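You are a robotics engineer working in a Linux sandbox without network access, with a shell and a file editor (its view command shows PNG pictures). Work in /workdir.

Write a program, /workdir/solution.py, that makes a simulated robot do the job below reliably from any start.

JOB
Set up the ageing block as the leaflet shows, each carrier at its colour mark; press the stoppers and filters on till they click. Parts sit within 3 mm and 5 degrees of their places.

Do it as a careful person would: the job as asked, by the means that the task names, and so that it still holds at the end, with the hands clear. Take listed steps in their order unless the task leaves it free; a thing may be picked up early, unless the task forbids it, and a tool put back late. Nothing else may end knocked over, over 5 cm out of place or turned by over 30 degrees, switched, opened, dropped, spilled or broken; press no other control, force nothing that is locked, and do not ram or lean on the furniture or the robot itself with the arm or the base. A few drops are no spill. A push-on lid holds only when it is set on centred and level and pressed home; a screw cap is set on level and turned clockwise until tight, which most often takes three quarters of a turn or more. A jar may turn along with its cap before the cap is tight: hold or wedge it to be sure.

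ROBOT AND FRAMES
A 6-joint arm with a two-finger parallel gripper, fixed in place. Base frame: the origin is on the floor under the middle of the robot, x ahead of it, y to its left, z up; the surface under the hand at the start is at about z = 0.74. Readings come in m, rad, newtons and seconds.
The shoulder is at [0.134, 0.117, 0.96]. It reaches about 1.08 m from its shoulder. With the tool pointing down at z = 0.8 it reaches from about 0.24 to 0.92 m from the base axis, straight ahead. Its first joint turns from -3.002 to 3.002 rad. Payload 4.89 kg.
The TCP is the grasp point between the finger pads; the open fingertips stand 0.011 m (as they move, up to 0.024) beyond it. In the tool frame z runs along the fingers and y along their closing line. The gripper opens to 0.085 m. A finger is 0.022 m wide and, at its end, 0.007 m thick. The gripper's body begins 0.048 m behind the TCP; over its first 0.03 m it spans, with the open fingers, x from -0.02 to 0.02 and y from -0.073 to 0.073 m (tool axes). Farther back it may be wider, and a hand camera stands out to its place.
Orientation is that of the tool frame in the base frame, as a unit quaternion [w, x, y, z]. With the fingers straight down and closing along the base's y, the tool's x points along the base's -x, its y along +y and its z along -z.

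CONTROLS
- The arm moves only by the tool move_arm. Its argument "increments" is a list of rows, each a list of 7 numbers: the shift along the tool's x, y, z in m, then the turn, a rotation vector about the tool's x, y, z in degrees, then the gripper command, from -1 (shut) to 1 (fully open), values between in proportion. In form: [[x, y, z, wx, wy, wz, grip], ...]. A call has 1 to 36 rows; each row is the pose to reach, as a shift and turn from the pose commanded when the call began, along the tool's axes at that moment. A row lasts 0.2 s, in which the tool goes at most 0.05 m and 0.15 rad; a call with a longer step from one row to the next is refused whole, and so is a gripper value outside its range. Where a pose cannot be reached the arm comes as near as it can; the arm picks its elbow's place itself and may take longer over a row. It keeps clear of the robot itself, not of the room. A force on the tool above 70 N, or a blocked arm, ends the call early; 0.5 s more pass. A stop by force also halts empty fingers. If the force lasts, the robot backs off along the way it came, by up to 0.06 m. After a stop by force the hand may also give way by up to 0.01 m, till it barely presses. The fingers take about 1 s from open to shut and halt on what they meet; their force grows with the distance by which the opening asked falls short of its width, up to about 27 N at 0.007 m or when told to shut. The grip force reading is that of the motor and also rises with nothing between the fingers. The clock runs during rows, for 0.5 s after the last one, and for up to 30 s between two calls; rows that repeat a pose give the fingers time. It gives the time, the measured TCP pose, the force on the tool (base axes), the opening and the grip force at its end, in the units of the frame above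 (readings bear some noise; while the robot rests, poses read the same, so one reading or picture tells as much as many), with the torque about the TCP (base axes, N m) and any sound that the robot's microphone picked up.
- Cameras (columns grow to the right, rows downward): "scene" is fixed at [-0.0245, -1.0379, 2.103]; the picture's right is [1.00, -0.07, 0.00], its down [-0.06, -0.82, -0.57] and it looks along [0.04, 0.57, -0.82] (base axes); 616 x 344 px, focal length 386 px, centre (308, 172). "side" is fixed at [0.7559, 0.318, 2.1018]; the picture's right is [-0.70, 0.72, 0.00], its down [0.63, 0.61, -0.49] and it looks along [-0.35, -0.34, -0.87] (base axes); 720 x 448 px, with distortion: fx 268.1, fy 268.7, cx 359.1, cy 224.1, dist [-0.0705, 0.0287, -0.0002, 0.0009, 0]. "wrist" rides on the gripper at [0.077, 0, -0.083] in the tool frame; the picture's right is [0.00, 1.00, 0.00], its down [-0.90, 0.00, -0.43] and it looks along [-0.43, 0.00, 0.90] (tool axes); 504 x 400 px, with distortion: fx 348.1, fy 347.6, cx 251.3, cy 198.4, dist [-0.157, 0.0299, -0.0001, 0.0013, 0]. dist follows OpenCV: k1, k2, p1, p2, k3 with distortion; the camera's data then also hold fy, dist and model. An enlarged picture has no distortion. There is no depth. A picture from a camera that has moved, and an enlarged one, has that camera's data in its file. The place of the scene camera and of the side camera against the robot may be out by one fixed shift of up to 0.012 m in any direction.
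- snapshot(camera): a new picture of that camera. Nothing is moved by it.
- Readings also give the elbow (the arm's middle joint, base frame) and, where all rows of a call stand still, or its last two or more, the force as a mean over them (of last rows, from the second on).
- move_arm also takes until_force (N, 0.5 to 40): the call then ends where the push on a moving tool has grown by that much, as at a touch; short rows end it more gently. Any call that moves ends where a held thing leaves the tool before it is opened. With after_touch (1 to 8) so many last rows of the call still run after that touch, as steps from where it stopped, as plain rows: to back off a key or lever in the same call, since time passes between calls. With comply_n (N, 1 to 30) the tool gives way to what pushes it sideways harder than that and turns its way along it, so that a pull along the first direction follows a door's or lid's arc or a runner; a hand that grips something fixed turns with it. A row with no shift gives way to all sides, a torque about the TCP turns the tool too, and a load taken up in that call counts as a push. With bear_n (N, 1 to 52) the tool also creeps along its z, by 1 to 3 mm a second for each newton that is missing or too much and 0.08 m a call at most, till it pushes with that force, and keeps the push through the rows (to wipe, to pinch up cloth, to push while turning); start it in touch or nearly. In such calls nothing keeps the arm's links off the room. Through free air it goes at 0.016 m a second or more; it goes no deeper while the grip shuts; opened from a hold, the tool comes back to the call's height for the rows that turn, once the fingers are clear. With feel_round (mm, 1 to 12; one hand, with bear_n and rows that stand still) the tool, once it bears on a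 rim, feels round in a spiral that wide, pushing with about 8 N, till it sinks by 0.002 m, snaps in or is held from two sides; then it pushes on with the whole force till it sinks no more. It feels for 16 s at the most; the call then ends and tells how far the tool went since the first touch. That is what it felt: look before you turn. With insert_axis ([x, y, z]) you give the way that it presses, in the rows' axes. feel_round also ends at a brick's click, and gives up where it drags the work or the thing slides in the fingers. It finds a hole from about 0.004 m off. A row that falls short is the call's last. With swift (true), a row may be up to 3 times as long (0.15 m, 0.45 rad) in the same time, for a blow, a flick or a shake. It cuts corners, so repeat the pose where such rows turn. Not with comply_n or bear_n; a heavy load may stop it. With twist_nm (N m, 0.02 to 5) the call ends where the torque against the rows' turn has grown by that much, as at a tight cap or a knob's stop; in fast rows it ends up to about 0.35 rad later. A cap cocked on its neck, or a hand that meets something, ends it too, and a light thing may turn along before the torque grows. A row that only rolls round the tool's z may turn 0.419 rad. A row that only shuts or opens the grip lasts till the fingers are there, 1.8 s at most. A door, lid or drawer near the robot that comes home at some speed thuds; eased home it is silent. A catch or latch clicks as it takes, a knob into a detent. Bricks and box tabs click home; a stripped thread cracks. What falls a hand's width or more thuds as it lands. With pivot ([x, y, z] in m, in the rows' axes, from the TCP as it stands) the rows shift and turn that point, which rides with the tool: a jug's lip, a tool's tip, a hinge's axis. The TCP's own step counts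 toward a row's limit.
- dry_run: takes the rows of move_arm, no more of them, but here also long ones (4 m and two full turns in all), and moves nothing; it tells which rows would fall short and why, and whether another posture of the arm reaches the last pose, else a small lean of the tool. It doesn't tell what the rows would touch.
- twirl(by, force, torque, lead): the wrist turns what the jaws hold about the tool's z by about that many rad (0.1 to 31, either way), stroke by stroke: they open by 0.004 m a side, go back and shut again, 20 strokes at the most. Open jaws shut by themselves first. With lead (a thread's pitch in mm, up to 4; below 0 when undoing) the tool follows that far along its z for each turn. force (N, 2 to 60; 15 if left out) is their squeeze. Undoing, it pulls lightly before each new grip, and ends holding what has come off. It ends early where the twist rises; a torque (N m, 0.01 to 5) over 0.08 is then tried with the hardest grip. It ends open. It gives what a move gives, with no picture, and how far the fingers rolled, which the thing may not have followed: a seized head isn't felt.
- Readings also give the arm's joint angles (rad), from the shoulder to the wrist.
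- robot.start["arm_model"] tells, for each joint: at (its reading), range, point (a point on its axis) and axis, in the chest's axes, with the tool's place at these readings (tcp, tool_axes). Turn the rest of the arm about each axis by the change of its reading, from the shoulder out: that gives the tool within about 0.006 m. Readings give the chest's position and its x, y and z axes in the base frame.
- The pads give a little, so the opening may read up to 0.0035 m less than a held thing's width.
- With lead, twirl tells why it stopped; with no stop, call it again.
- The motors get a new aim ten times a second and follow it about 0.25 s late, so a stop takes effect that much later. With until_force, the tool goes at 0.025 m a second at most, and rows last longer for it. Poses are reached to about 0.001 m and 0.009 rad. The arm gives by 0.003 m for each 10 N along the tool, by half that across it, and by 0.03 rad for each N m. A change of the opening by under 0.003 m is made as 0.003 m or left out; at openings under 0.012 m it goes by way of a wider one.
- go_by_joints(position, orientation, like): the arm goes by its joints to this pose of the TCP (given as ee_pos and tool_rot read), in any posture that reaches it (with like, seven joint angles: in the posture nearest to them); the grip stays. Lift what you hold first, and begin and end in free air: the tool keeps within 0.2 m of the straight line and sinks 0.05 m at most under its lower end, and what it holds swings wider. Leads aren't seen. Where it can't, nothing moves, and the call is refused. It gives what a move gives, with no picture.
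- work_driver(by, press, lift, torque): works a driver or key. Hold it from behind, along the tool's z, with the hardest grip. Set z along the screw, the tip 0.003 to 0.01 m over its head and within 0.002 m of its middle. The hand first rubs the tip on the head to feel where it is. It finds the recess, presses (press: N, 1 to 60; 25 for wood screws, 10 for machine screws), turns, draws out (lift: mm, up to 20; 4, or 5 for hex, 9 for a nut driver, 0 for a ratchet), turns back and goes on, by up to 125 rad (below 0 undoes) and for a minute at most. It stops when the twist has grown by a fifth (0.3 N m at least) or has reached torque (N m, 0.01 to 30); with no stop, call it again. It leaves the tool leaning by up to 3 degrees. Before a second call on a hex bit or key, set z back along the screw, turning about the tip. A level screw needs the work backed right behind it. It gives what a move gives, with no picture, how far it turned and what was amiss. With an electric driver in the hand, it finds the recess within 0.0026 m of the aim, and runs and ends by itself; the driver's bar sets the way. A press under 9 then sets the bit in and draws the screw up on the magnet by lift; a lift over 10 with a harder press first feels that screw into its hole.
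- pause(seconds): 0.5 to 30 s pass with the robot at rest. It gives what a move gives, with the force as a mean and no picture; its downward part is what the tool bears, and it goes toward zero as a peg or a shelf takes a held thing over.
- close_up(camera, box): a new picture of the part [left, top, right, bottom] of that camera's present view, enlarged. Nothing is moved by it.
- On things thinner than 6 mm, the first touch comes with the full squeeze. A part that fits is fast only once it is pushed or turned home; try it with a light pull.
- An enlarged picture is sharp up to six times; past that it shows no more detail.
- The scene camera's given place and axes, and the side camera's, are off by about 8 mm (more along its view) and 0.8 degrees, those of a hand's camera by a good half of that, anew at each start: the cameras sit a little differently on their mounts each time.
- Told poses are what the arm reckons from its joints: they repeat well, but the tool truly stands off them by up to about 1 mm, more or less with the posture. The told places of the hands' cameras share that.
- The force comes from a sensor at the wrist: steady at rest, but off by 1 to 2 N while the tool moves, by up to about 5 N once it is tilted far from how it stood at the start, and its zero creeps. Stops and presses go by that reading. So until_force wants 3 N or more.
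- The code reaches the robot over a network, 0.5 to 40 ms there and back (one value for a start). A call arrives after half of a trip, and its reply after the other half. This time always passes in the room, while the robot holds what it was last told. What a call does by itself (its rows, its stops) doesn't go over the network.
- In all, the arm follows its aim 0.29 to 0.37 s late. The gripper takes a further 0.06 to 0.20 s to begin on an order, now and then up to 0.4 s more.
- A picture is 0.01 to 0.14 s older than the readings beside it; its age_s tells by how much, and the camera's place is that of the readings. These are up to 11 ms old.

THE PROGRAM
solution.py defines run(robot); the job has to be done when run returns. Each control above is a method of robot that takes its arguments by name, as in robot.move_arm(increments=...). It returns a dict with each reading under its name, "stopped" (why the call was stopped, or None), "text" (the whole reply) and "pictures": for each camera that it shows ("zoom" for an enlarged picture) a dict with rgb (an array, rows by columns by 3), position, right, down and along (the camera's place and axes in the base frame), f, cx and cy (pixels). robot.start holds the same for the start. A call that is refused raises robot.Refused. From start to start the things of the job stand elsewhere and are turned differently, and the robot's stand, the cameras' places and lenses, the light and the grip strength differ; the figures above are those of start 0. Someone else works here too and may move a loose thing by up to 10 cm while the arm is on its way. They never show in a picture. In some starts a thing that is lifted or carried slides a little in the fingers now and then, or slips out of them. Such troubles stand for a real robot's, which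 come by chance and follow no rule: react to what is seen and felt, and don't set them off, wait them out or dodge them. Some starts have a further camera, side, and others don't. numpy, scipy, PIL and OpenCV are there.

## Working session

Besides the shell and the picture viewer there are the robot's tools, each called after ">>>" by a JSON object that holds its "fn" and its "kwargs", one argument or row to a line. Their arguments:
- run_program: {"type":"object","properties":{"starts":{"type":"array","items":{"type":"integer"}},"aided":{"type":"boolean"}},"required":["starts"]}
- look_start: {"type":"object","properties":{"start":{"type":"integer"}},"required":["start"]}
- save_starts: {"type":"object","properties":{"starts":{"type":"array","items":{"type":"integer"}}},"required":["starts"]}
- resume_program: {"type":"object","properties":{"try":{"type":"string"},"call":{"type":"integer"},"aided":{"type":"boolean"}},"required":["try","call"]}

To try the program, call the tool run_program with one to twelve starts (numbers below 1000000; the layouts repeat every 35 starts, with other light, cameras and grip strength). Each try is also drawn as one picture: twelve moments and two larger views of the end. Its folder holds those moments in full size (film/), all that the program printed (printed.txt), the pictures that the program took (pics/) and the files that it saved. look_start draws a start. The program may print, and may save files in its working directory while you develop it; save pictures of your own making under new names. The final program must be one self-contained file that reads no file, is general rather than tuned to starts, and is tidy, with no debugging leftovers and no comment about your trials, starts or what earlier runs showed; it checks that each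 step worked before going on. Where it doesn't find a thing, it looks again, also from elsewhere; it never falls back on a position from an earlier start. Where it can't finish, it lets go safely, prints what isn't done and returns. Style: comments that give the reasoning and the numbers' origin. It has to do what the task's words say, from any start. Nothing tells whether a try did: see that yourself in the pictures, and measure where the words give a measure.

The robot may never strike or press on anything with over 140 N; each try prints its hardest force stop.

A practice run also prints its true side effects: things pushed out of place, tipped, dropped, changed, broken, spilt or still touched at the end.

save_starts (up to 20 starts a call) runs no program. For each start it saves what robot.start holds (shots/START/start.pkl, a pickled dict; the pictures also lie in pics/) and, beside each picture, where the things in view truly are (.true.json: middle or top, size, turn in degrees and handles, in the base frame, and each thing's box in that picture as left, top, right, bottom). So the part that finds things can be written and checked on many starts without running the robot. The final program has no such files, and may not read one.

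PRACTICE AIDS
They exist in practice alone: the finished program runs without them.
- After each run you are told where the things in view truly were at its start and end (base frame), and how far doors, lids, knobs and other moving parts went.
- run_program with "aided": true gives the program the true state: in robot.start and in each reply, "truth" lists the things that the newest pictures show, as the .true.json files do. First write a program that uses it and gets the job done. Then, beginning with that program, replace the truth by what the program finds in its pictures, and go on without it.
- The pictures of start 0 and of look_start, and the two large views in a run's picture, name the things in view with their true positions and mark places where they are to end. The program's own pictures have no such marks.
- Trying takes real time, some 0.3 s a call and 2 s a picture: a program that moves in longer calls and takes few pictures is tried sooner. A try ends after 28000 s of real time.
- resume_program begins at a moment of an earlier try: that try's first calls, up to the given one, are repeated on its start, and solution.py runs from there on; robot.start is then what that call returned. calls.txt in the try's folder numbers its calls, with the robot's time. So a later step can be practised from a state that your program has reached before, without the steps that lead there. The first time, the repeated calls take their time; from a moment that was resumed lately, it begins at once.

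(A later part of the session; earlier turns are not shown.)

```bash
cd /workdir && cat build.sh && wc -l src/*.py solution.py && cat drv/log.py
```

```text
#!/bin/sh
# build.sh [extra file]: solution.py = src/*.py (+ a practice driver)
cat src/*.py $1 > solution.py && python3 -m py_compile solution.py
    88 src/a_head.py
    62 src/b_arm.py
   222 src/c_picture.py
   200 src/d_shapes.py
   151 src/e_world.py
   198 src/f_motion.py
   193 src/g_survey.py
    57 src/h_clutter.py
   188 src/i_grips.py
   313 src/j_find.py
   364 src/k_hands.py
   144 src/l_job.py
  2217 solution.py
  4397 total


import os, time, sys
_LOG = open("log.txt", "w"); _N = [0]; _R = [None]; _T0 = time.time()
np.set_printoptions(precision=3, suppress=True, linewidth=200)
import pickle
def note(*a, picture=None, curves=(), keep=None, truth=None):
    tag = ""
    if keep is not None:
        pickle.dump(dict(rgb=picture.rgb, f=picture.f, centre=picture.centre, cam=(picture.camera.at, picture.camera.axes), open=np.packbits(picture.open),
                         tool=(keep.pose.at, keep.pose.axes), hold=(keep.hold.at, keep.hold.axes), opening=keep.opening, width=keep.grip.width, kind=keep.held.kind.name), open(f"n{_N[0] + 1:03d}.pkl", "wb"))
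    if truth is not None and "truth" in _R[0].robot.start:
        T = [t for t in _R[0].robot.snapshot(camera="wrist")["truth"] if t["name"] == "specimen carrier" and norm(np.array(t["centre"]) - truth.at) < 0.02]
        a += ("TRUE", [round((t["yaw"] - np.degrees(np.arctan2(truth.axes[1, 0], truth.axes[0, 0])) + 90) % 180 - 90, 1) for t in T])
    if picture is not None:
        _N[0] += 1; tag = f"[n{_N[0]:03d}]"
        im = picture.rgb[:, :, ::-1].copy(); im[~picture.open] = im[~picture.open] * 0.7
        for p, _, seen in curves:
            for u in picture.project(p[seen]):
                if np.abs(u).max() < 3000: cv2.circle(im, (int(u[0] * 8), int(u[1] * 8)), 8, (0, 0, 255), -1, cv2.LINE_AA, 3)
        cv2.putText(im, f"{tag} {a[0]}", (3, 16), 0, .55, (0, 255, 255)); cv2.imwrite(f"n{_N[0]:03d}.jpg", im)
    print(f"{_R[0].reading['time']:.0f}", *[f"{v:.4g}" if isinstance(v, (float, np.floating)) else v for v in a], tag, file=_LOG, flush=True)
_init = Arm.__init__
def _arm(s, *a): _init(s, *a); _R[0] = s
Arm.__init__ = _arm
_rows = Arm.rows
def _logged(s, poses, rest=1, **o):
    r = _rows(s, poses, rest, **o)
    if s.reading.get("heard") or (r and "until_force" not in o): note("!!", s.reading.get("heard"), r, s.pose.at, s.opening)
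    return r
Arm.rows = _logged
_ti = Trouble.__init__
def _trouble(s, m): _ti(s, m); note("TROUBLE", m)
Trouble.__init__ = _trouble
_run = run
def run(robot):
    _run(robot); note("end", time.time() - _T0)
```

```bash
cd /workdir && cat src/k_hands.py
```

```text
# ---------------------------------------------------------------- taking and setting down

# A push (N) that tells a touch from the 1 to 2 N by which the reading is off in motion.
TOUCH = 4.0
# Rows this long (m) take the tool along at 7.5 mm/s; a stop takes 0.35 s, and so comes some 9 N late.
CREEP = 0.0015
# A stopper is gripped only this much (m) under its width: its bore is just 1.2 mm wider than the stem.
GENTLE = 0.0027
# How far a held part may be off its expected pose: shifts across, along the closing line and
# upward (m), roll, pitch and spin (rad). On its rest it keeps its height and slant; aloft it may
# sink between the pads and swing.
RESTING = (0.0015, 0.002, 0.0002, 0.02, 0.003, 0.3)
ALOFT = (0.001, 0.0003, 0.003, 0.003, 0.05, 0.1)


def holding(arm):
    """Whether the fingers still press on something as wide as the part; the pads give by up to 0.0035 m."""
    return (arm.held is not None and arm.reading["grasp_force"] > 0.6
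            and -0.005 - 0.005 * arm.held.kind.soft < arm.opening - arm.grip.width < 0.003)


def fit_held(arm, picture, leeway, start=np.zeros(6)):
    """The held part's pose in the tool frame that fits the picture, and the share of edges found."""
    kind, tool, hold = arm.held.kind, arm.pose, arm.hold
    closing = np.array([0, 1.0, 0])
    shifts, turns = frame(UP @ tool.axes, closing), np.column_stack([np.cross(closing, hold.axis), closing, hold.axis])
    handle = hold.inverse()((tip_depth(arm.opening) - 0.008) * UP)[2] * UP
    squash = min(arm.opening / arm.grip.width, 1) if kind.soft else 1

    def moved(x):
        x = start + x[:6]
        pivot = Pose(hold(handle), hold.axes).nudged(np.concatenate([shifts @ x[:3], turns @ x[3:]]))
        return Pose(pivot(-handle), pivot.axes)

    def outline(x, _):
        pose = moved(x)
        points, tangents, seen = kind.outline(pose, tool.inverse()(picture.camera.at))
        # Blur changes a part's apparent size by 1 or 2 %, so the size is left free: it tells no depth.
        points = pose.at + (points - pose.at) * (1 + x[6]) * (1, squash, 1)
        return tool(points), tangents @ tool.axes.T, seen

    x, _, shares = fit_outline(outline, (*leeway, 0.02), [picture], (0.0025, 0.0015, 0.001, 0.0005))
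    return shares[0], moved(x)


def held_picture(arm):
    return arm.world.strike_out(arm.close_up(extent(arm.held.kind, arm.pose * arm.hold), 0.01))


def grasp(arm, part, grip, tool):
    """Takes the open hand down to this pose and shuts it on the part."""
    world, kind = arm.world, part.kind
    arm.set_fingers(grip.width + 2 * GAPE)
    above = tool.shifted(0.05 * UP)
    arm.travel(above)
    # It may have been moved while the arm was on its way.
    picture = arm.close_up(extent(kind, part.pose), 0.008)
    in_view = picture.shows(extent(kind, part.pose)).mean() > 0.3
    pose, shares = fit_part(world, part, part.pose, [world.strike_out(picture)], (0.002, 0.001),
                            (0.001, 0.001, 0.0003, 0, 0, 0.01))
    note("hover", part, shares, apart(kind, pose, part.pose), in_view, picture=picture)
    if in_view and not part.placed and (shares[0] < 0.3 or apart(kind, pose, part.pose) > 0.004):
        raise Trouble(f"the {part} is no longer where it was")
    arm.line(tool, until_force=TOUCH)
    if norm(arm.pose.at - tool.at) > 0.003:
        note("blocked", arm.pose.at - tool.at, arm.reading["stopped"])
        arm.line(above)
        raise Trouble(f"the fingers met something on the way to the {part}")
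    for opening in grip.width - GENTLE - np.array([0, 0.001, 0.002]) if kind.soft else (0,):
        if arm.asked < grip.width:
            # The fingers make no small steps, so they go by way of a wider opening.
            arm.set_fingers(grip.width + GAPE)
        arm.set_fingers(opening)
        if arm.reading["grasp_force"] > 1.5:
            break
    arm.held, arm.grip, arm.hold = part, grip, arm.pose.inverse() * part.pose
    note("grip", part, arm.opening, grip.width, grip.lean, arm.reading["grasp_force"], arm.force)
    if not holding(arm):
        release(arm)
        raise Trouble(f"the fingers didn't get hold of the {part}")


def take(arm, part, plan, rise):
    """Grips a part as planned and lifts it by rise."""
    grasp(arm, part, plan.grip, plan.pick)
    # The pads have centred it, and may have rolled it.
    picture = held_picture(arm)
    share, hold = fit_held(arm, picture, RESTING)
    note("taken", part, share, (hold.at - arm.hold.at) * 1000, np.degrees(rotvec(hold.axes @ arm.hold.axes.T)), picture=picture, curves=[part.kind.outline(arm.pose * hold, picture.camera.at)], keep=arm)
    if share > 0.35 and apart(part.kind, hold, arm.hold) < 0.005:
        arm.hold = hold
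    part.pose = None
    if arm.line(arm.pose.shifted(rise * UP), until_force=15) or not holding(arm):
        raise Trouble(f"the {part} didn't come up ({arm.reading['stopped']})")


def release(arm):
    """Opens the fingers a little and draws them up and off the part."""
    arm.held.pose = arm.pose * arm.hold
    arm.held = None
    arm.set_fingers(max(arm.grip.width, arm.opening) + 2 * GAPE)
    arm.line(arm.pose.shifted(0.05 * UP), step=0.01)


def sight_held(arm):
    """Measures how the part sits between the pads; it may have slid or swung. Returns by how much."""
    picture, before = held_picture(arm), arm.hold
    share, hold = fit_held(arm, picture, ALOFT)
    # One rim is easily taken for the next, so a fit far off has to be clearly better.
    other = best_of([fit_held(arm, picture, ALOFT, np.array([across, 0, up, 0, pitch, 0]))
                     for across, up, pitch in grid((-0.004, 0, 0.004), (-0.01, -0.005, 0, 0.005), (-0.2, 0, 0.2))])
    first = share
    if other[0] > share + 0.12:
        share, hold = other
    note("held", arm.held, share, (hold.at - arm.hold.at) * 1000, np.degrees(rotvec(hold.axes @ arm.hold.axes.T)), "first", first, "other", other[0], picture=picture, curves=[arm.held.kind.outline(arm.pose * hold, picture.camera.at)], keep=arm)
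    if share < 0.35:
        raise Trouble(f"the {arm.held} can't be made out in the fingers")
    arm.hold = hold
    return apart(arm.held.kind, before, hold)


def placing(arm, goal, rise, keyed=False):
    """The best pose of the tool that brings the held part to goal: (cost, pose)."""
    options = Options(arm.world, arm.held, goal, rise, only=Grip(arm.hold, arm.grip.width, 0.0))
    options.weigh(0)
    costs = options.cost[0] + 0.5 * np.abs(options.q[0] - arm.joints) @ EFFORT
    costs[keyed & (np.abs(np.sin(SPINS)) > 0.01)] = np.inf
    return costs.min(), options.tool(0, costs.argmin())


def lower(arm, goal, beyond, force=TOUCH):
    """Goes down to goal and up to beyond past it, creeping near it, till the part is borne."""
    above = goal.shifted(0.005 * UP)
    if arm.pose.at[2] > above.at[2] and arm.line(above, step=0.004, until_force=force):
        return
    arm.line(goal.shifted(-beyond * UP), step=CREEP, until_force=force)


def set_down(arm, tool):
    """Sets the held part down, the tool being at this pose when it rests."""
    arm.travel(tool.shifted(0.05 * UP))
    # A gentle grip would slide down a part before the touch is felt.
    lower(arm, tool, 0.002 if arm.held.kind.soft else 0.012)
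    note("set down", arm.held, (arm.pose.at - tool.at) * 1000, arm.reading["stopped"])
    release(arm)


def put_aside(arm):
    """Gets rid of the held part at a free place, in any way that it can rest there."""
    world, part = arm.world, arm.held
    cost, tool = min([placing(arm, halt, 0.05) for halt in halts(world, part, 180)] + [(np.inf, None)],
                     key=lambda pair: pair[0])
    if not np.isfinite(cost):
        # No pose suits, so it is lowered as it hangs, till it touches.
        spot = free_spots(world, part)[0]
        spheres = arm.load()
        low = (arm.pose(spheres[:, :3])[:, 2] - spheres[:, 3]).min()
        middle = (arm.pose * arm.hold).at
        tool = arm.pose.shifted(spot - (middle[0], middle[1], min(low, arm.lowest(arm.joints[None])[0])))
    set_down(arm, tool)


# ---------------------------------------------------------------- seating

def sight_target(arm, socket):
    """Where the held part's middle is as it enters, and at the end; None if the place isn't seen.

    Part and place are seen in one view, so the arm's and the camera's errors drop out."""
    world, kind, block = arm.world, arm.held.kind, arm.world.fixtures[BLOCK]
    seat, carrier = socket.seat(block, kind), socket.parts.get(CARRIER)
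    if carrier:
        picture = arm.close_up(extent(STEM, carrier.pose)[:-1], 0.02)
    else:
        picture = arm.close_up(block(grid(np.clip(socket.x + np.array([-0.06, 0.06]), -0.115, 0.115), (-0.03, 0.03), (0,))), 0.008)
    for low, high, radius in () if kind.glass else kind.solids:
        picture.cover((arm.pose * arm.hold)(np.vstack([circle((0, 0, z), radius + 0.0005, 16)[0] for z in (low, high)])))

    def fit_stem(start):
        x, _, shares = fit_outline(lambda x, _: STEM.outline(carrier.pose.shifted(start + x), picture.camera.at),
                                   (0.002, 0.002, 0), [picture], (0.002, 0.001, 0.0005))
        return shares[0] - 20 * norm(start + x), start + x

    if carrier:
        # The stem has some play in the tube and in the stopper.
        share, shift = best_of([fit_stem(start) for start in grid((-0.003, 0, 0.003), (-0.003, 0, 0.003), (0,))])
        mouth = carrier.pose(CARRIER.half * UP) + shift
        curves = [STEM.outline(carrier.pose.shifted(shift), picture.camera.at)]
    else:
        pose, (share,) = fit_fixture(BLOCK, block, [picture], (0.002, 0.001, 0.0005), height=0.0003)
        shift = socket.seat(pose, kind).at - seat.at
        mouth = shift + (socket.parts[TUBE].pose(TUBE.half * UP) if TUBE in socket.parts else seat.at)
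        curves = [BLOCK.outline(pose)]
    note("target", share, shift * 1000, (mouth - seat.at)[:2] * 1000, picture=picture, curves=curves)
    if share < 0.35 or norm(shift) > 0.005:
        return None
    return np.array([*mouth[:2], seat.at[2] + kind.sink]), seat.at + shift * (1, 1, 0)


def enter(arm, axes, mouth, feel):
    """Brings the held part's middle to mouth and on into the opening; tells whether it went in."""
    kind = arm.held.kind
    over = Pose(mouth + 0.005 * UP - axes @ arm.hold.at, axes)
    inside = over.shifted(-(0.005 + min(0.01, kind.sink / 2)) * UP)
    if not arm.line(over, step=0.005, until_force=TOUCH):
        arm.settle(over)
    # After a stop the hand may have backed off, so a slower touch follows.
    if not (arm.line(inside, step=CREEP, until_force=TOUCH + 2) and arm.line(inside, step=CREEP / 3, until_force=TOUCH)):
        return True
    note("rim", ((arm.pose * arm.hold).at - mouth) * 1000, arm.force)
    if feel:
        arm.rows([arm.pose], rest=3, bear_n=8, feel_round=4, insert_axis=[float(v) for v in -UP @ arm.pose.axes])
        note("felt", ((arm.pose * arm.hold).at - mouth) * 1000, arm.reading["text"][-200:])
    else:
        # A picture leaves open how far along the line of sight the part's end is; the touch tells.
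        sight_held(arm)
        part = arm.pose * arm.hold
        sight = part(-kind.half * UP) - arm.pose(LENS)
        depth = np.clip(mouth[2] - part.at[2], -0.008, 0.008)
        arm.hold = arm.pose.inverse() * part.shifted(sight * depth / sight[2])
    return arm.clicked or (arm.pose * arm.hold).at[2] < mouth[2] - 0.004


def push_home(arm, end):
    """Slides the held part down till its middle is at end; tells whether it is home."""
    kind = arm.held.kind
    home = Pose(end - arm.pose.axes @ arm.hold.at, arm.pose.axes)
    if kind.soft:
        # Only a hard grip can press it, which is safe once its plug is in the tube.
        lower(arm, home.shifted(0.003 * UP), 0)
        arm.set_fingers(0)
    for force in (15, 22, 30, 38) if kind.clicks else (TOUCH + 2, 10, 15):
        if not arm.clicked:
            # The arm gives by 0.3 mm a newton.
            lower(arm, home, 0.008 + 0.0003 * force, force)
        left = arm.pose.at[2] - home.at[2]
        note("push", force, left * 1000, arm.force, arm.opening, arm.clicked)
        if arm.clicked if kind.clicks else left < 0.003:
            return True
    return not kind.clicks and left < 0.008


def seat_held(arm, socket):
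    """Brings the held part into its socket and lets go of it there."""
    world, part, kind = arm.world, arm.held, arm.held.kind
    misses, searched = 0, False
    for _ in range(8):
        seat = socket.seat(world.fixtures[BLOCK], kind)
        cost, tool = placing(arm, seat, kind.sink + HOVER, kind is CARRIER)
        if not np.isfinite(cost):
            raise Trouble(f"the {part} can't be seated as it is held")
        arm.travel(tool.shifted((kind.sink + HOVER) * UP))
        if sight_held(arm) > 0.006:
            continue
        target = sight_target(arm, socket)
        if target is None and searched:
            raise Trouble(f"the place for the {part} can't be made out")
        if target is None:
            searched = True
            refind_block(arm)
            continue
        cost, tool = placing(arm, seat, kind.sink + HOVER, kind is CARRIER)
        if not np.isfinite(cost) or angle(tool.axes[:, 1], arm.pose.axes[:, 1]) > 25:
            continue
        mouth, end = target
        arm.clicked = False
        entered = enter(arm, tool.axes, mouth, feel=misses > 0)
        # Where it was felt in, the touch knows the place better than the camera.
        if entered and push_home(arm, end + ((arm.pose * arm.hold).at - mouth) * (1, 1, 0)):
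            return release(arm)
        if not holding(arm):
            raise Trouble(f"the {part} slipped out of the fingers")
        if entered and kind.clicks:
            # Squeezed onto the stem, it would pull the carrier out with it.
            release(arm)
            break
        misses += 1
        rise = seat.at[2] + kind.sink + HOVER - (arm.pose * arm.hold).at[2]
        if arm.line(arm.pose.shifted(rise * UP), until_force=15) or misses > 2:
            break
    raise Trouble(f"the {part} doesn't go home")


def refind_block(arm):
    """Finds the block anew after it has been moved."""
    block = find_block(arm)
    pictures = []
    for side in (-1, 1):
        overlook(arm, bearing(block.at) + side * 0.15, min(norm(block.at[:2] - SHOULDER[:2]) - 0.15, 0.66), 1.22, 7)
        pictures.append(arm.close_up(block(BLOCK.points), 0.02))
    block, shares = fit_fixture(BLOCK, block, pictures)
    note("block", block.at, shares)
    if shares.max() > 0.5:
        arm.world.move_block(block)


def sits(arm, part, socket):
    """Checks from close by that a part sits at its place, within the job's 3 mm and 5 degrees."""
    world, kind = arm.world, part.kind
    seat, tried = socket.seat(world.fixtures[BLOCK], kind), []
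    for _ in range(3):
        pictures, sights = close_views(arm, part, seat, tried)
        tried += sights
        pose, shares = fit_part(world, part, Pose(seat.at, frame(UP, part.pose.axes[:, 1])), pictures)
        note("sits", part, shares, (pose.at - seat.at) * 1000, angle(pose.axis, UP), picture=pictures[0], curves=[kind.outline(pose, pictures[0].camera.at)])
        off = pose.at - seat.at
        # Sideways the hole leaves it 2 mm of play at most, so there the camera's own 1.5 mm are allowed for.
        if shares.mean() > 0.45 and abs(off[2]) < 0.003 and norm(off[:2]) < 0.0045 and angle(pose.axis, UP) < 4.5:
            part.pose = pose
            if CARRIER in socket.parts:
                # What sits on the stem has centred it.
                carrier = socket.parts[CARRIER]
                carrier.pose = Pose((*pose.at[:2], carrier.pose.at[2]), frame(UP, carrier.pose.axes[:, 1]))
            return True
    return False


def twist(arm, socket):
    """By how much (rad) a carrier is turned from its place, by an enlarged view of its specimens."""
    world, carrier = arm.world, socket.parts[CARRIER]
    seat = socket.seat(world.fixtures[BLOCK], CARRIER)
    # Seen about face on and from low down, one strip shifts against the other by 0.25 mm a degree.
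    views = arm.viewpoints(seat(-0.01 * UP), (0.2, 0.24, 0.28, 0.33), (48, 55, 62))
    tried = []
    for _ in range(3 if views else 0):
        tool, sight = min(views, key=lambda view: 0.3 * arm.effort(view[0]) + 4 * norm(view[0](LENS) - seat.at)
                          + 3 * view[1][2] ** 2 + 4 * (view[1] @ seat.axes[:, 0]) ** 2
                          + sum(max(2 - angle(view[1], other) / 15, 0) for other in tried))
        tried.append(sight)
        arm.travel(tool)
        picture = arm.close_up(seat(np.outer((-0.03, 0.008), UP)), 0.012)

        def fit(spin):
            x, _, shares = fit_outline(lambda x, _: WAIST.outline(seat.nudged(x + (0, 0, 0, 0, 0, spin)), picture.camera.at),
                                       (0.0015, 0.0015, 0.001, 0, 0, 0.2), [picture], (0.002, 0.001, 0.0005, 0.0003), 0.0001)
            return shares[0], x + (0, 0, 0, 0, 0, spin)

        share, x = best_of([fit(spin) for spin in np.radians(span(-80, 90, 10))])
        note("twist", np.degrees(x[5]), share, x[:3] * 1000, angle(sight, -UP), picture=picture, curves=[WAIST.outline(seat.nudged(x), picture.camera.at)], truth=seat)
        if share > 0.55:
            carrier.pose = Pose(carrier.pose.at, seat.nudged(x).axes)
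            return (x[5] + np.pi / 2) % np.pi - np.pi / 2
    raise Trouble("the carrier's specimens can't be made out")


def true_up(arm, socket):
    """Turns a carrier where it stands, by its stem or its filter, till it is well within the job's 5 degrees."""
    for _ in range(4):
        off = twist(arm, socket)
        if abs(off) < np.radians(3.5 if FILTER in socket.parts else 2.5):
            return True
        carrier = socket.parts[CARRIER]
        part = socket.parts.get(FILTER, carrier)
        options = Options(arm.world, part, part.pose, 0.05, (carrier,))
        plan = plan_move(options, options, True)
        if not plan.grip:
            break
        grasp(arm, part, plan.grip, plan.pick)
        back = Pose(part.pose.at, turn(-off * UP)) * Pose(-part.pose.at, np.eye(3))
        arm.line(back * arm.pose)
        carrier.pose = back * carrier.pose
        release(arm)
    return False
```

```bash
cd /workdir && cat src/l_job.py src/j_find.py
```

```text
# ---------------------------------------------------------------- the job

def candidates(world, kind, socket):
    """The loose parts that may go into this socket; a carrier has to have the hue of its mark."""
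    return [part for part in world.loose() if part.kind is kind and (kind is not CARRIER or part.hue @ socket.hue > 0.7)]


def in_the_way(world, kind, seat):
    """The loose parts that lie where a part has to pass on its way to the seat."""
    way = seat(np.outer(span(-kind.half, kind.half + kind.sink, 0.005), UP))
    way = way[way[:, 2] > BLOCK.top - 0.005]
    return [part for part in world.loose() if part.gaps(way).min() < kind.radius]


def lift_for(world, part):
    """How far a part has to be lifted to be free: further if it is in a hole of the block."""
    local = world.fixtures[BLOCK].inverse()(part.pose.at)
    in_hole = np.hypot(local[0] - BLOCK.holes[:, 0], local[1]).min() < 0.012
    return max(0.05, in_hole * (part.kind.seat + part.kind.sink + HOVER - local[2]))


def plan_aside(world, part, away_from=None):
    """The cheapest way to take a part to a free place."""
    start, best = Options(world, part, part.pose, 0.05), Plan(np.inf)
    for halt in halts(world, part, 180, away_from):
        plan = plan_move(start, Options(world, part, halt, 0.05), False, best.cost)
        best = plan if plan.grip else best
    return best


def make_room(world, part, seat):
    """For a part that can't be taken: which part to move first, and how. A neighbour that is in
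    the way is set aside; failing that, the part itself is fetched to where there is more room."""
    plan = plan_aside(world, part)
    if plan.grip:
        return part, plan
    near = sorted(world.loose(), key=lambda other: norm(other.pose.at - part.pose.at))[1:6]
    for count in (1, 2, 3):
        for skip in itertools.combinations(near, count):
            if plan_seating(world, part, seat, skip).grip:
                for other in skip:
                    plan = plan_aside(world, other, part.pose.at)
                    if plan.grip:
                        return other, plan
    raise Trouble(f"there is no way to get hold of the {part}")


def advance(arm, kind, socket, thorough):
    """One move toward filling a socket with a part of this kind; tells whether one now sits there."""
    world = arm.world
    if not candidates(world, kind, socket):
        look_round(arm, thorough)
    seat = socket.seat(world.fixtures[BLOCK], kind)
    parts = candidates(world, kind, socket)
    if not parts:
        raise Trouble(f"no {kind.name} for it is to be seen")
    # What lies over the socket goes first; then the easiest part, which makes room for the others.
    first = in_the_way(world, kind, seat) or parts
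    part = min(first, key=lambda part: plan_seating(world, part, seat).cost) if len(first) > 1 else first[0]
    if not inspect(arm, part):
        look_round(arm)
        return False
    plan = plan_seating(world, part, seat) if part in parts else Plan(np.inf)
    if not plan.grip:
        part, plan = make_room(world, part, seat)
    note("plan", part, plan.cost, plan.seating, plan.grip.lean, angle(plan.pick.axis, -UP), angle(plan.drop.axis, -UP))
    take(arm, part, plan, lift_for(world, part))
    if not plan.seating:
        set_down(arm, plan.drop)
        if not inspect(arm, part):
            look_round(arm)
        return False
    seat_held(arm, socket)
    part.placed = sits(arm, part, socket)
    if part.placed:
        socket.parts[kind] = part
    return part.placed


def recover(arm):
    """After a step went wrong: sets down what is still held and brings the hand up, open."""
    if holding(arm):
        put_aside(arm)
    arm.held = None
    arm.line(Pose(*forward(arm.raised(arm.pose, CRUISE))[:2]), until_force=15)


def fill(arm, kind, socket):
    """Tries till a part of this kind sits in the socket; tells whether it does."""
    troubles = 0
    for _ in range(12):
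        try:
            if kind in socket.parts or advance(arm, kind, socket, troubles):
                # Whatever goes onto a carrier may have turned it.
                if CARRIER in socket.parts and not true_up(arm, socket):
                    print(f"the carrier in {socket.name} may not face the front squarely")
                return True
        except Trouble as trouble:
            print(f"{kind.name} for {socket.name}: {trouble}")
            troubles += 1
            try:
                recover(arm)
            except Trouble as trouble:
                print(f"while clearing the hand: {trouble}")
            if troubles > 4:
                break
    return False


def set_up(arm, steps):
    """Finds everything, and works off the list of steps."""
    world = arm.world
    world.move_block(find_block(arm))
    # Till the camera is calibrated, a first survey only serves to keep the arm off tall things.
    world.cloud = stereo_cloud(survey(arm, bearing(world.fixtures[BLOCK].at)))
    map_clutter(world)
    block, pictures = calibrate(arm, world.fixtures[BLOCK])
    world.move_block(block)
    pictures += look_round(arm)
    for _, socket in steps:
        # The marks are on the front of the block's base, in line with the bores.
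        mark = grid(socket.x + span(-0.008, 0.008, 0.004), (-0.046, -0.043, -0.040), (-0.045,))
        socket.hue = hue(world, pictures, world.fixtures[BLOCK](mark))
    for kind, socket in list(steps):
        # A part can only go onto the one before it.
        if all(other is not socket for _, other in steps[:steps.index((kind, socket))]) and fill(arm, kind, socket):
            steps.remove((kind, socket))


def run(robot):
    world = World()
    arm = Arm(robot, world)
    *bores, hole = [Socket(name, x) for name, x in zip(("bore 1", "bore 2", "bore 3", "the small hole"), BLOCK.holes[:, 0])]
    # The leaflet's order.
    steps = [(THERMOMETER, hole)] + [(kind, bore) for kind in (TUBE, CARRIER, STOPPER, FILTER) for bore in bores]
    world.parts = [Part(kind) for kind, _ in steps]
    try:
        set_up(arm, steps)
        recover(arm)
    except Trouble as trouble:
        print(f"stopped: {trouble}")
    print("Not done: " + ", ".join(f"{kind.name} in {socket.name}" for kind, socket in steps) if steps else "All is set up.")


# ---------------------------------------------------------------- making out a part

# How much colour counts beside the edges in a match.
COLOUR_WEIGHT = 0.6


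def sight_masks(world, part, pose, pictures):
    """For each picture, which points of a part's outline no other thing hides.

    A part that is still sought is itself among the clutter, which then doesn't count."""
    return {picture: world.in_sight(part.kind.outline(pose, picture.camera.at)[0], picture.camera.at, (part,),
                                    clutter=part.pose is not None) for picture in pictures}


def fit_part(world, part, pose, pictures, reaches=(0.003, 0.002, 0.001, 0.0006),
             leeway=(0.004, 0.004, 0.003, 0.1, 0.1, 0.1)):
    """The part's pose that fits the pictures best, and each picture's share of edges found."""
    clear = sight_masks(world, part, pose, pictures)

    def outline(x, picture):
        points, tangents, seen = part.kind.outline(pose.nudged(x), picture.camera.at)
        return points, tangents, seen & clear[picture]

    x, _, shares = fit_outline(outline, leeway, pictures, reaches)
    return pose.nudged(x), shares


def tint(kind, colour):
    """From 0 to 1: how much a log colour, less that of the bench, looks like this kind of part."""
    def ramp(value, low, high):
        return np.clip((value - low) / (high - low), 0, 1)

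    red, green, blue = np.moveaxis(colour, -1, 0)
    if kind is TUBE:
        # The glass is faintly teal.
        return (ramp(green - 0.6 * red - 0.4 * blue, 0.01, 0.06)
                * ramp(green - blue, -0.06, -0.01) * ramp(blue - red, -0.15, -0.05))
    if kind is FILTER:
        # Yellow.
        return ramp(np.minimum(red, green + 0.1) - blue, 0.1, 0.5)
    if kind is STOPPER:
        # Cream: light, and only a little yellow.
        return ramp(red + 2 * np.clip(red - blue, -0.1, 0.12), 0.1, 0.5) * ramp(red - blue, 0.5, 0.3)
    # A carrier has any strong colour, the steel thermometer none.
    return ramp(np.ptp(colour, axis=-1), 0.15, 0.5) * (kind is CARRIER)


def standing_out(world, kind, pose, picture, shifts=np.zeros((1, 3))):
    """For each shift of the pose, how much more of the kind's colour shows inside it than beside it."""
    if kind not in picture.fields:
        picture.fields[kind] = tint(kind, np.log(picture.smooth() + 8) - world.bench_colour) * picture.open
    inner, outer = (picture.fields[kind][picture.index(picture.project(points + shifts[:, None]))].mean(1)
                    for points in kind.surround(pose, picture.camera.at))
    return inner - outer


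def hue(world, pictures, points, skip=()):
    """The direction in which the colour at these points departs from grey."""
    colours = np.vstack([picture.colours(points[world.in_sight(points, picture.camera.at, skip, clutter=False)])
                         for picture in pictures])
    colours = np.log(colours + 8) - world.bench_colour
    colours -= colours.mean(1, keepdims=True)
    return unit((colours * norm(colours)[:, None]).sum(0))


def match(world, part, pose, pictures):
    """From 0 to about 1.2: how well the pictures' edges and colours follow the part at this pose."""
    total, count, whole = 0.0, 0, 1
    for picture, clear in sight_masks(world, part, pose, pictures).items():
        points, tangents, seen = part.kind.outline(pose, picture.camera.at)
        whole = max(whole, seen.sum())
        seen = seen & clear & picture.shows(points)
        spread = round(max(0.0004 * picture.scale(pose.at), 0.7), 1)
        total, count = total + agreement(picture, points[seen], tangents[seen], spread).sum(), count + seen.sum()
    colour = np.mean([standing_out(world, part.kind, pose, picture) for picture in pictures])
    # A few points in sight prove nothing.
    return total / max(count, 0.6 * whole) + COLOUR_WEIGHT * colour


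def stances(kind, place, floor, lying):
    """Poses in which a part may stand (or lie) with its axis over the place, each with shifts to try."""
    square = grid(span(-0.018, 0.018, 0.002), span(-0.018, 0.018, 0.002), (0.0,))
    for tilt, height in kind.rests + kind.leans:
        at = place + (floor + height) * UP
        if tilt % 180 == 0 and not lying:
            for yaw in np.radians(np.arange(0, 180, 15)) if kind is CARRIER else (0.0,):
                yield Pose(at, tilted(tilt, yaw)), square
        elif tilt % 180 and lying:
            # A thermometer is spotted by its dial, a tube or a carrier anywhere along its length.
            mark, along = (kind.handles[0], 0.012) if kind is THERMOMETER else (0, max(0.8 * kind.half, 0.012))
            shifts = grid(span(-along, along, 0.003) - mark, span(-0.01, 0.01, 0.0025))
            for yaw in np.radians(np.arange(0, 360, 6 if kind.half > 0.02 else 15)):
                yield Pose(at, tilted(tilt, yaw)), shifts @ np.array([level(yaw), level(yaw + np.pi / 2)])


def rough_match(world, kind, pose, shifts, pictures):
    """The best of these shifts of the pose, by widened edges: (score, pose)."""
    total = np.zeros(len(shifts))
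    for picture in pictures:
        points, tangents, seen = kind.outline(pose, picture.camera.at)
        points, tangents = points[seen][::2], tangents[seen][::2]
        _, normals = trace(picture, points, tangents)
        field = picture.edges(round(max(0.0012 * picture.scale(pose.at), 1.2)))
        along = ((normals[:, 0] - 1j * normals[:, 1]) ** 2).astype(np.complex64)
        total += (field[picture.index(picture.project(points + shifts[:, None]))] @ along).real / len(points)
        total += COLOUR_WEIGHT * standing_out(world, kind, pose, picture, shifts)
    return total.max() / len(pictures), pose.shifted(shifts[total.argmax()])


def search_place(world, part, place, pictures):
    """The pose that suits a part best at this place: (match, pose)."""
    kind, found = part.kind, [(0.0, None)]
    for lying, floor in itertools.product((False, True), world.floors(place)):
        middle = place + (floor + (0.014 if lying else kind.half)) * UP
        ends = middle + np.outer((-1, 0, 1), 0 * UP if lying else kind.half * UP)
        merits = [(picture.shows(ends) & world.in_sight(ends + 0.01 * UP, picture.camera.at, (part,), False)).sum()
                  - norm(picture.camera.at - middle) for picture in pictures]
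        views = [pictures[k] for k in np.argsort(merits)[::-1][:4] if merits[k] > 0]
        if not views:
            continue
        rough = [rough_match(world, kind, pose, shifts, views[:3]) for pose, shifts in stances(kind, place, floor, lying)]
        tried = []
        for _, pose in sorted(rough, key=lambda pair: -pair[0]):
            if len(tried) < 3 and all(angle(pose.axis, other) > 25 for other in tried):
                tried.append(pose.axis)
                pose, _ = fit_part(world, part, pose, views, (0.003, 0.002, 0.001))
                if not world.taken(part, pose):
                    found.append((match(world, part, pose, views), pose))
    return best_of(found)


def polish(world, part, pose, pictures):
    """Fits from several starts close by, since one rim is easily taken for the next: (match, pose)."""
    best = -1.0, pose
    steps = [Pose(0.004 * way @ pose.axes, np.eye(3)) for way in (0 * UP, pose.axis, -pose.axis, UP, -UP)]
    if part.kind is TUBE:
        # Only its band tells a tube's ends apart.
        steps.insert(1, Pose(np.zeros(3), turn([np.pi, 0, 0])))
    for step in steps:
        fitted, _ = fit_part(world, part, best[1] * step, pictures)
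        best = best_of([best, (match(world, part, fitted, pictures), fitted)])
    return best


def place_of(kind, pose):
    """The place on the bench by which a part is sought: its middle, or a thermometer's dial."""
    return pose(kind.handles[0] * UP * (kind is THERMOMETER)) * (1, 1, 0)


def extent(kind, pose):
    """Points round a part, to frame it in a picture."""
    return pose(np.vstack([kind.rims[0][::3], kind.half * UP, -kind.half * UP]))


def apart(kind, one, other):
    """How far a part's ends are from each other at two poses."""
    ends = np.outer((-1, 1), kind.half * UP)
    return norm(one(ends) - other(ends)).max()


def close_views(arm, part, pose, avoid=()):
    """Two enlarged pictures of a part at pose, from free directions that lie well apart.

    The directions in avoid (a list, which grows) have been tried already."""
    points = extent(part.kind, pose)[::4]
    views = arm.viewpoints(pose.at, (0.22, 0.27, 0.33, 0.40))
    if not views:
        raise Trouble(f"the camera can't get a view of the {part}")
    costs = []
    for tool, sight in views:
        line = pose.at + span(0.1, 0.9, 0.05)[:, None] * (tool(LENS) - pose.at)
        hidden = (1 - arm.world.in_sight(points, tool(LENS), (part,)).mean()
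                  + 4 * (arm.world.clutter_gaps(line) < 0.01).mean())
        # Seen along its axis a part shows little of its tilt.
        end_on = max(abs(sight @ pose.axis) - 0.85, 0)
        stale = sum(max(1 - angle(sight, other) / 25, 0) for other in avoid)
        costs.append(4 * hidden + 8 * end_on + stale + 4 * norm(tool(LENS) - pose.at) + abs(angle(sight, -UP) - 35) / 50)
    pictures, sights = [], []
    for _ in range(2):
        alike = [sum(max(1 - angle(sight, other) / 45, 0) for other in sights) for _, sight in views]
        efforts = [arm.effort(tool) for tool, _ in views]
        tool, sight = views[np.argmin(np.array(costs) + 4 * np.array(alike) + 0.3 * np.array(efforts))]
        arm.travel(tool)
        pictures.append(arm.world.strike_out(arm.close_up(extent(part.kind, pose), 0.015)))
        sights.append(sight)
    return pictures, sights


def inspect(arm, part):
    """Looks closely at where a part is thought to be. Its pose is then measured, or None."""
    world, kind, tried = arm.world, part.kind, []
    for _ in range(3):
        pose = part.pose
        pictures, sights = close_views(arm, part, pose, tried)
        tried += sights
        other = search_place(world, part, place_of(kind, pose), pictures)[1]
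        score, part.pose = best_of([polish(world, part, start, pictures) for start in (pose, other) if start])
        note("inspect", part, score, part.pose.at, angle(part.pose.axis, UP), apart(kind, pose, part.pose))
        if score < 0.7 * kind.sure or world.taken(part, part.pose):
            break
        # A doubtful match, or a part that was partly out of the picture, gets another look.
        if score > kind.sure and apart(kind, pose, part.pose) < 0.015:
            if kind is CARRIER:
                part.hue = hue(world, pictures, part.pose(kind.inner), (part,))
            return True
    part.pose = None
    return False


# ---------------------------------------------------------------- finding the parts

def round_places(kind, chart, pictures, most):
    """Places where the pictures' edges form the rims on top of a standing stopper or filter."""
    rims = joined([circle((0, 0, 0), radius, 32) for _, radius in kind.circles[-2:]])
    found = [hit for floor in (BENCH, BENCH + BOARD)
             for hit in chart.scan(chart.edges(pictures, floor + 2 * kind.half), *rims, (0.0,), most)]
    return [at for _, at, _ in sorted(found, key=lambda hit: -hit[0])[:most]]


def raised_places(world, chart, most):
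    """Small things that stand up to 0.035 m high in the stereo points and are not known yet."""
    cloud = world.cloud[world.gaps(world.cloud, within=0.01) > 0.005]
    cells = np.round(chart.cells(cloud)).astype(int)
    inside = ((cells >= 0) & (cells < chart.shape)).all(1)
    low = cloud[:, 2] < world.floor(cloud) + 0.035
    maps = np.zeros((2, *chart.shape), np.float32)
    maps[(low[inside].astype(int), *cells[inside].T)] = 1
    size = 0.012 / chart.cell
    spots = cv2.GaussianBlur(maps[1], (0, 0), 0.6 * size) - cv2.GaussianBlur(maps[1] + 2 * maps[0], (0, 0), 2 * size)
    return chart.points(0, chart.peaks(spots, most))


def tinted_places(world, kind, chart, pictures, most):
    """Spots of the kind's colour."""
    colour, shown = chart.colours(pictures, BENCH + (0.045 if kind is CARRIER else 0.02))
    likeness = tint(kind, colour - world.bench_colour) * shown
    size = min(kind.radius, 0.014) / chart.cell
    spots = cv2.GaussianBlur(likeness, (0, 0), 0.6 * size) - cv2.GaussianBlur(likeness, (0, 0), 2 * size)
    return chart.points(0, chart.peaks(spots - 0.03, most))


def likely_places(world, kind, pictures, most):
    """Sets of places worth a search for this kind of part, the likeliest first."""
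    chart = bench_chart(world)
    if kind is CARRIER and CARRIER_BOARD in world.fixtures:
        yield [world.fixtures[CARRIER_BOARD]((x, 0, 0)) * (1, 1, 0) for x in CARRIER_BOARD.holes[:3, 0]]
    if kind in (STOPPER, FILTER):
        yield round_places(kind, chart, pictures, most // 2)
    if kind is not THERMOMETER:
        yield tinted_places(world, kind, chart, pictures, most)
    yield raised_places(world, chart, most)


def seek(arm, kind, pictures, most):
    """Searches the survey's pictures for the lost parts of a kind, and checks each find from close by."""
    world, doubtful, tried = arm.world, [], []
    lost = [part for part in world.parts if part.kind is kind and part.pose is None and part is not arm.held]

    def check(pose):
        if lost and not world.taken(lost[0], pose) and all(apart(kind, pose, other) > 0.02 for other in tried):
            tried.append(pose)
            lost[0].pose = pose
            map_clutter(world, keep=False)
            try:
                if inspect(arm, lost[0]):
                    lost.pop(0)
            except Trouble:
                lost[0].pose = None
            map_clutter(world)

    for places in likely_places(world, kind, pictures, most) if lost else ():
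        for place in places:
            score, pose = search_place(world, lost[0], place, pictures)
            # From afar a standing carrier scores lower, but its rack's holes come first.
            if score > kind.sure * (0.6 if kind is CARRIER else 1.1):
                note("candidate", kind.name, score, pose.at)
                check(pose)
            elif score > 0.5 * kind.sure:
                doubtful.append((score, pose))
            if not lost:
                return
    for score, pose in sorted(doubtful, key=lambda pair: -pair[0])[:most]:
        if lost: note("doubtful", kind.name, score, pose.at)
        check(pose)


def look_round(arm, thorough=0):
    """Surveys the bench anew and finds what is lost; each step of thorough looks from elsewhere and at more."""
    world = arm.world
    rows = survey(arm, bearing(world.fixtures[BLOCK].at), (0, 16, -16)[thorough % 3])
    pictures = rows[0] + rows[1]
    block, _ = scan_fixture(BLOCK, bench_chart(world), pictures, np.radians(np.arange(0, 360, 3)))
    block, shares = fit_fixture(BLOCK, block, pictures)
    # The close views of the calibration are better, unless the block has been moved since.
    if shares.max() > 0.5 and norm(block(BLOCK.points) - world.fixtures[BLOCK](BLOCK.points)).max() > 0.003:
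        world.move_block(block)
    world.bench_colour = bench_colour(world, pictures)
    find_boards(world, pictures)
    world.cloud = stereo_cloud(rows)
    for picture in pictures:
        world.strike_out(picture)
    for part in world.loose():
        views = [picture for picture in pictures if picture.shows(extent(part.kind, part.pose)).mean() > 0.8]
        if views and match(world, part, part.pose, views) < 0.45 * part.kind.sure:
            note("gone", part, match(world, part, part.pose, views))
            part.pose = None
    map_clutter(world)
    # The plainest kinds come first; each find makes the search for the rest easier.
    for kind in (CARRIER, FILTER, STOPPER, TUBE, THERMOMETER):
        seek(arm, kind, pictures, 10 + 8 * thorough)
    return pictures
```

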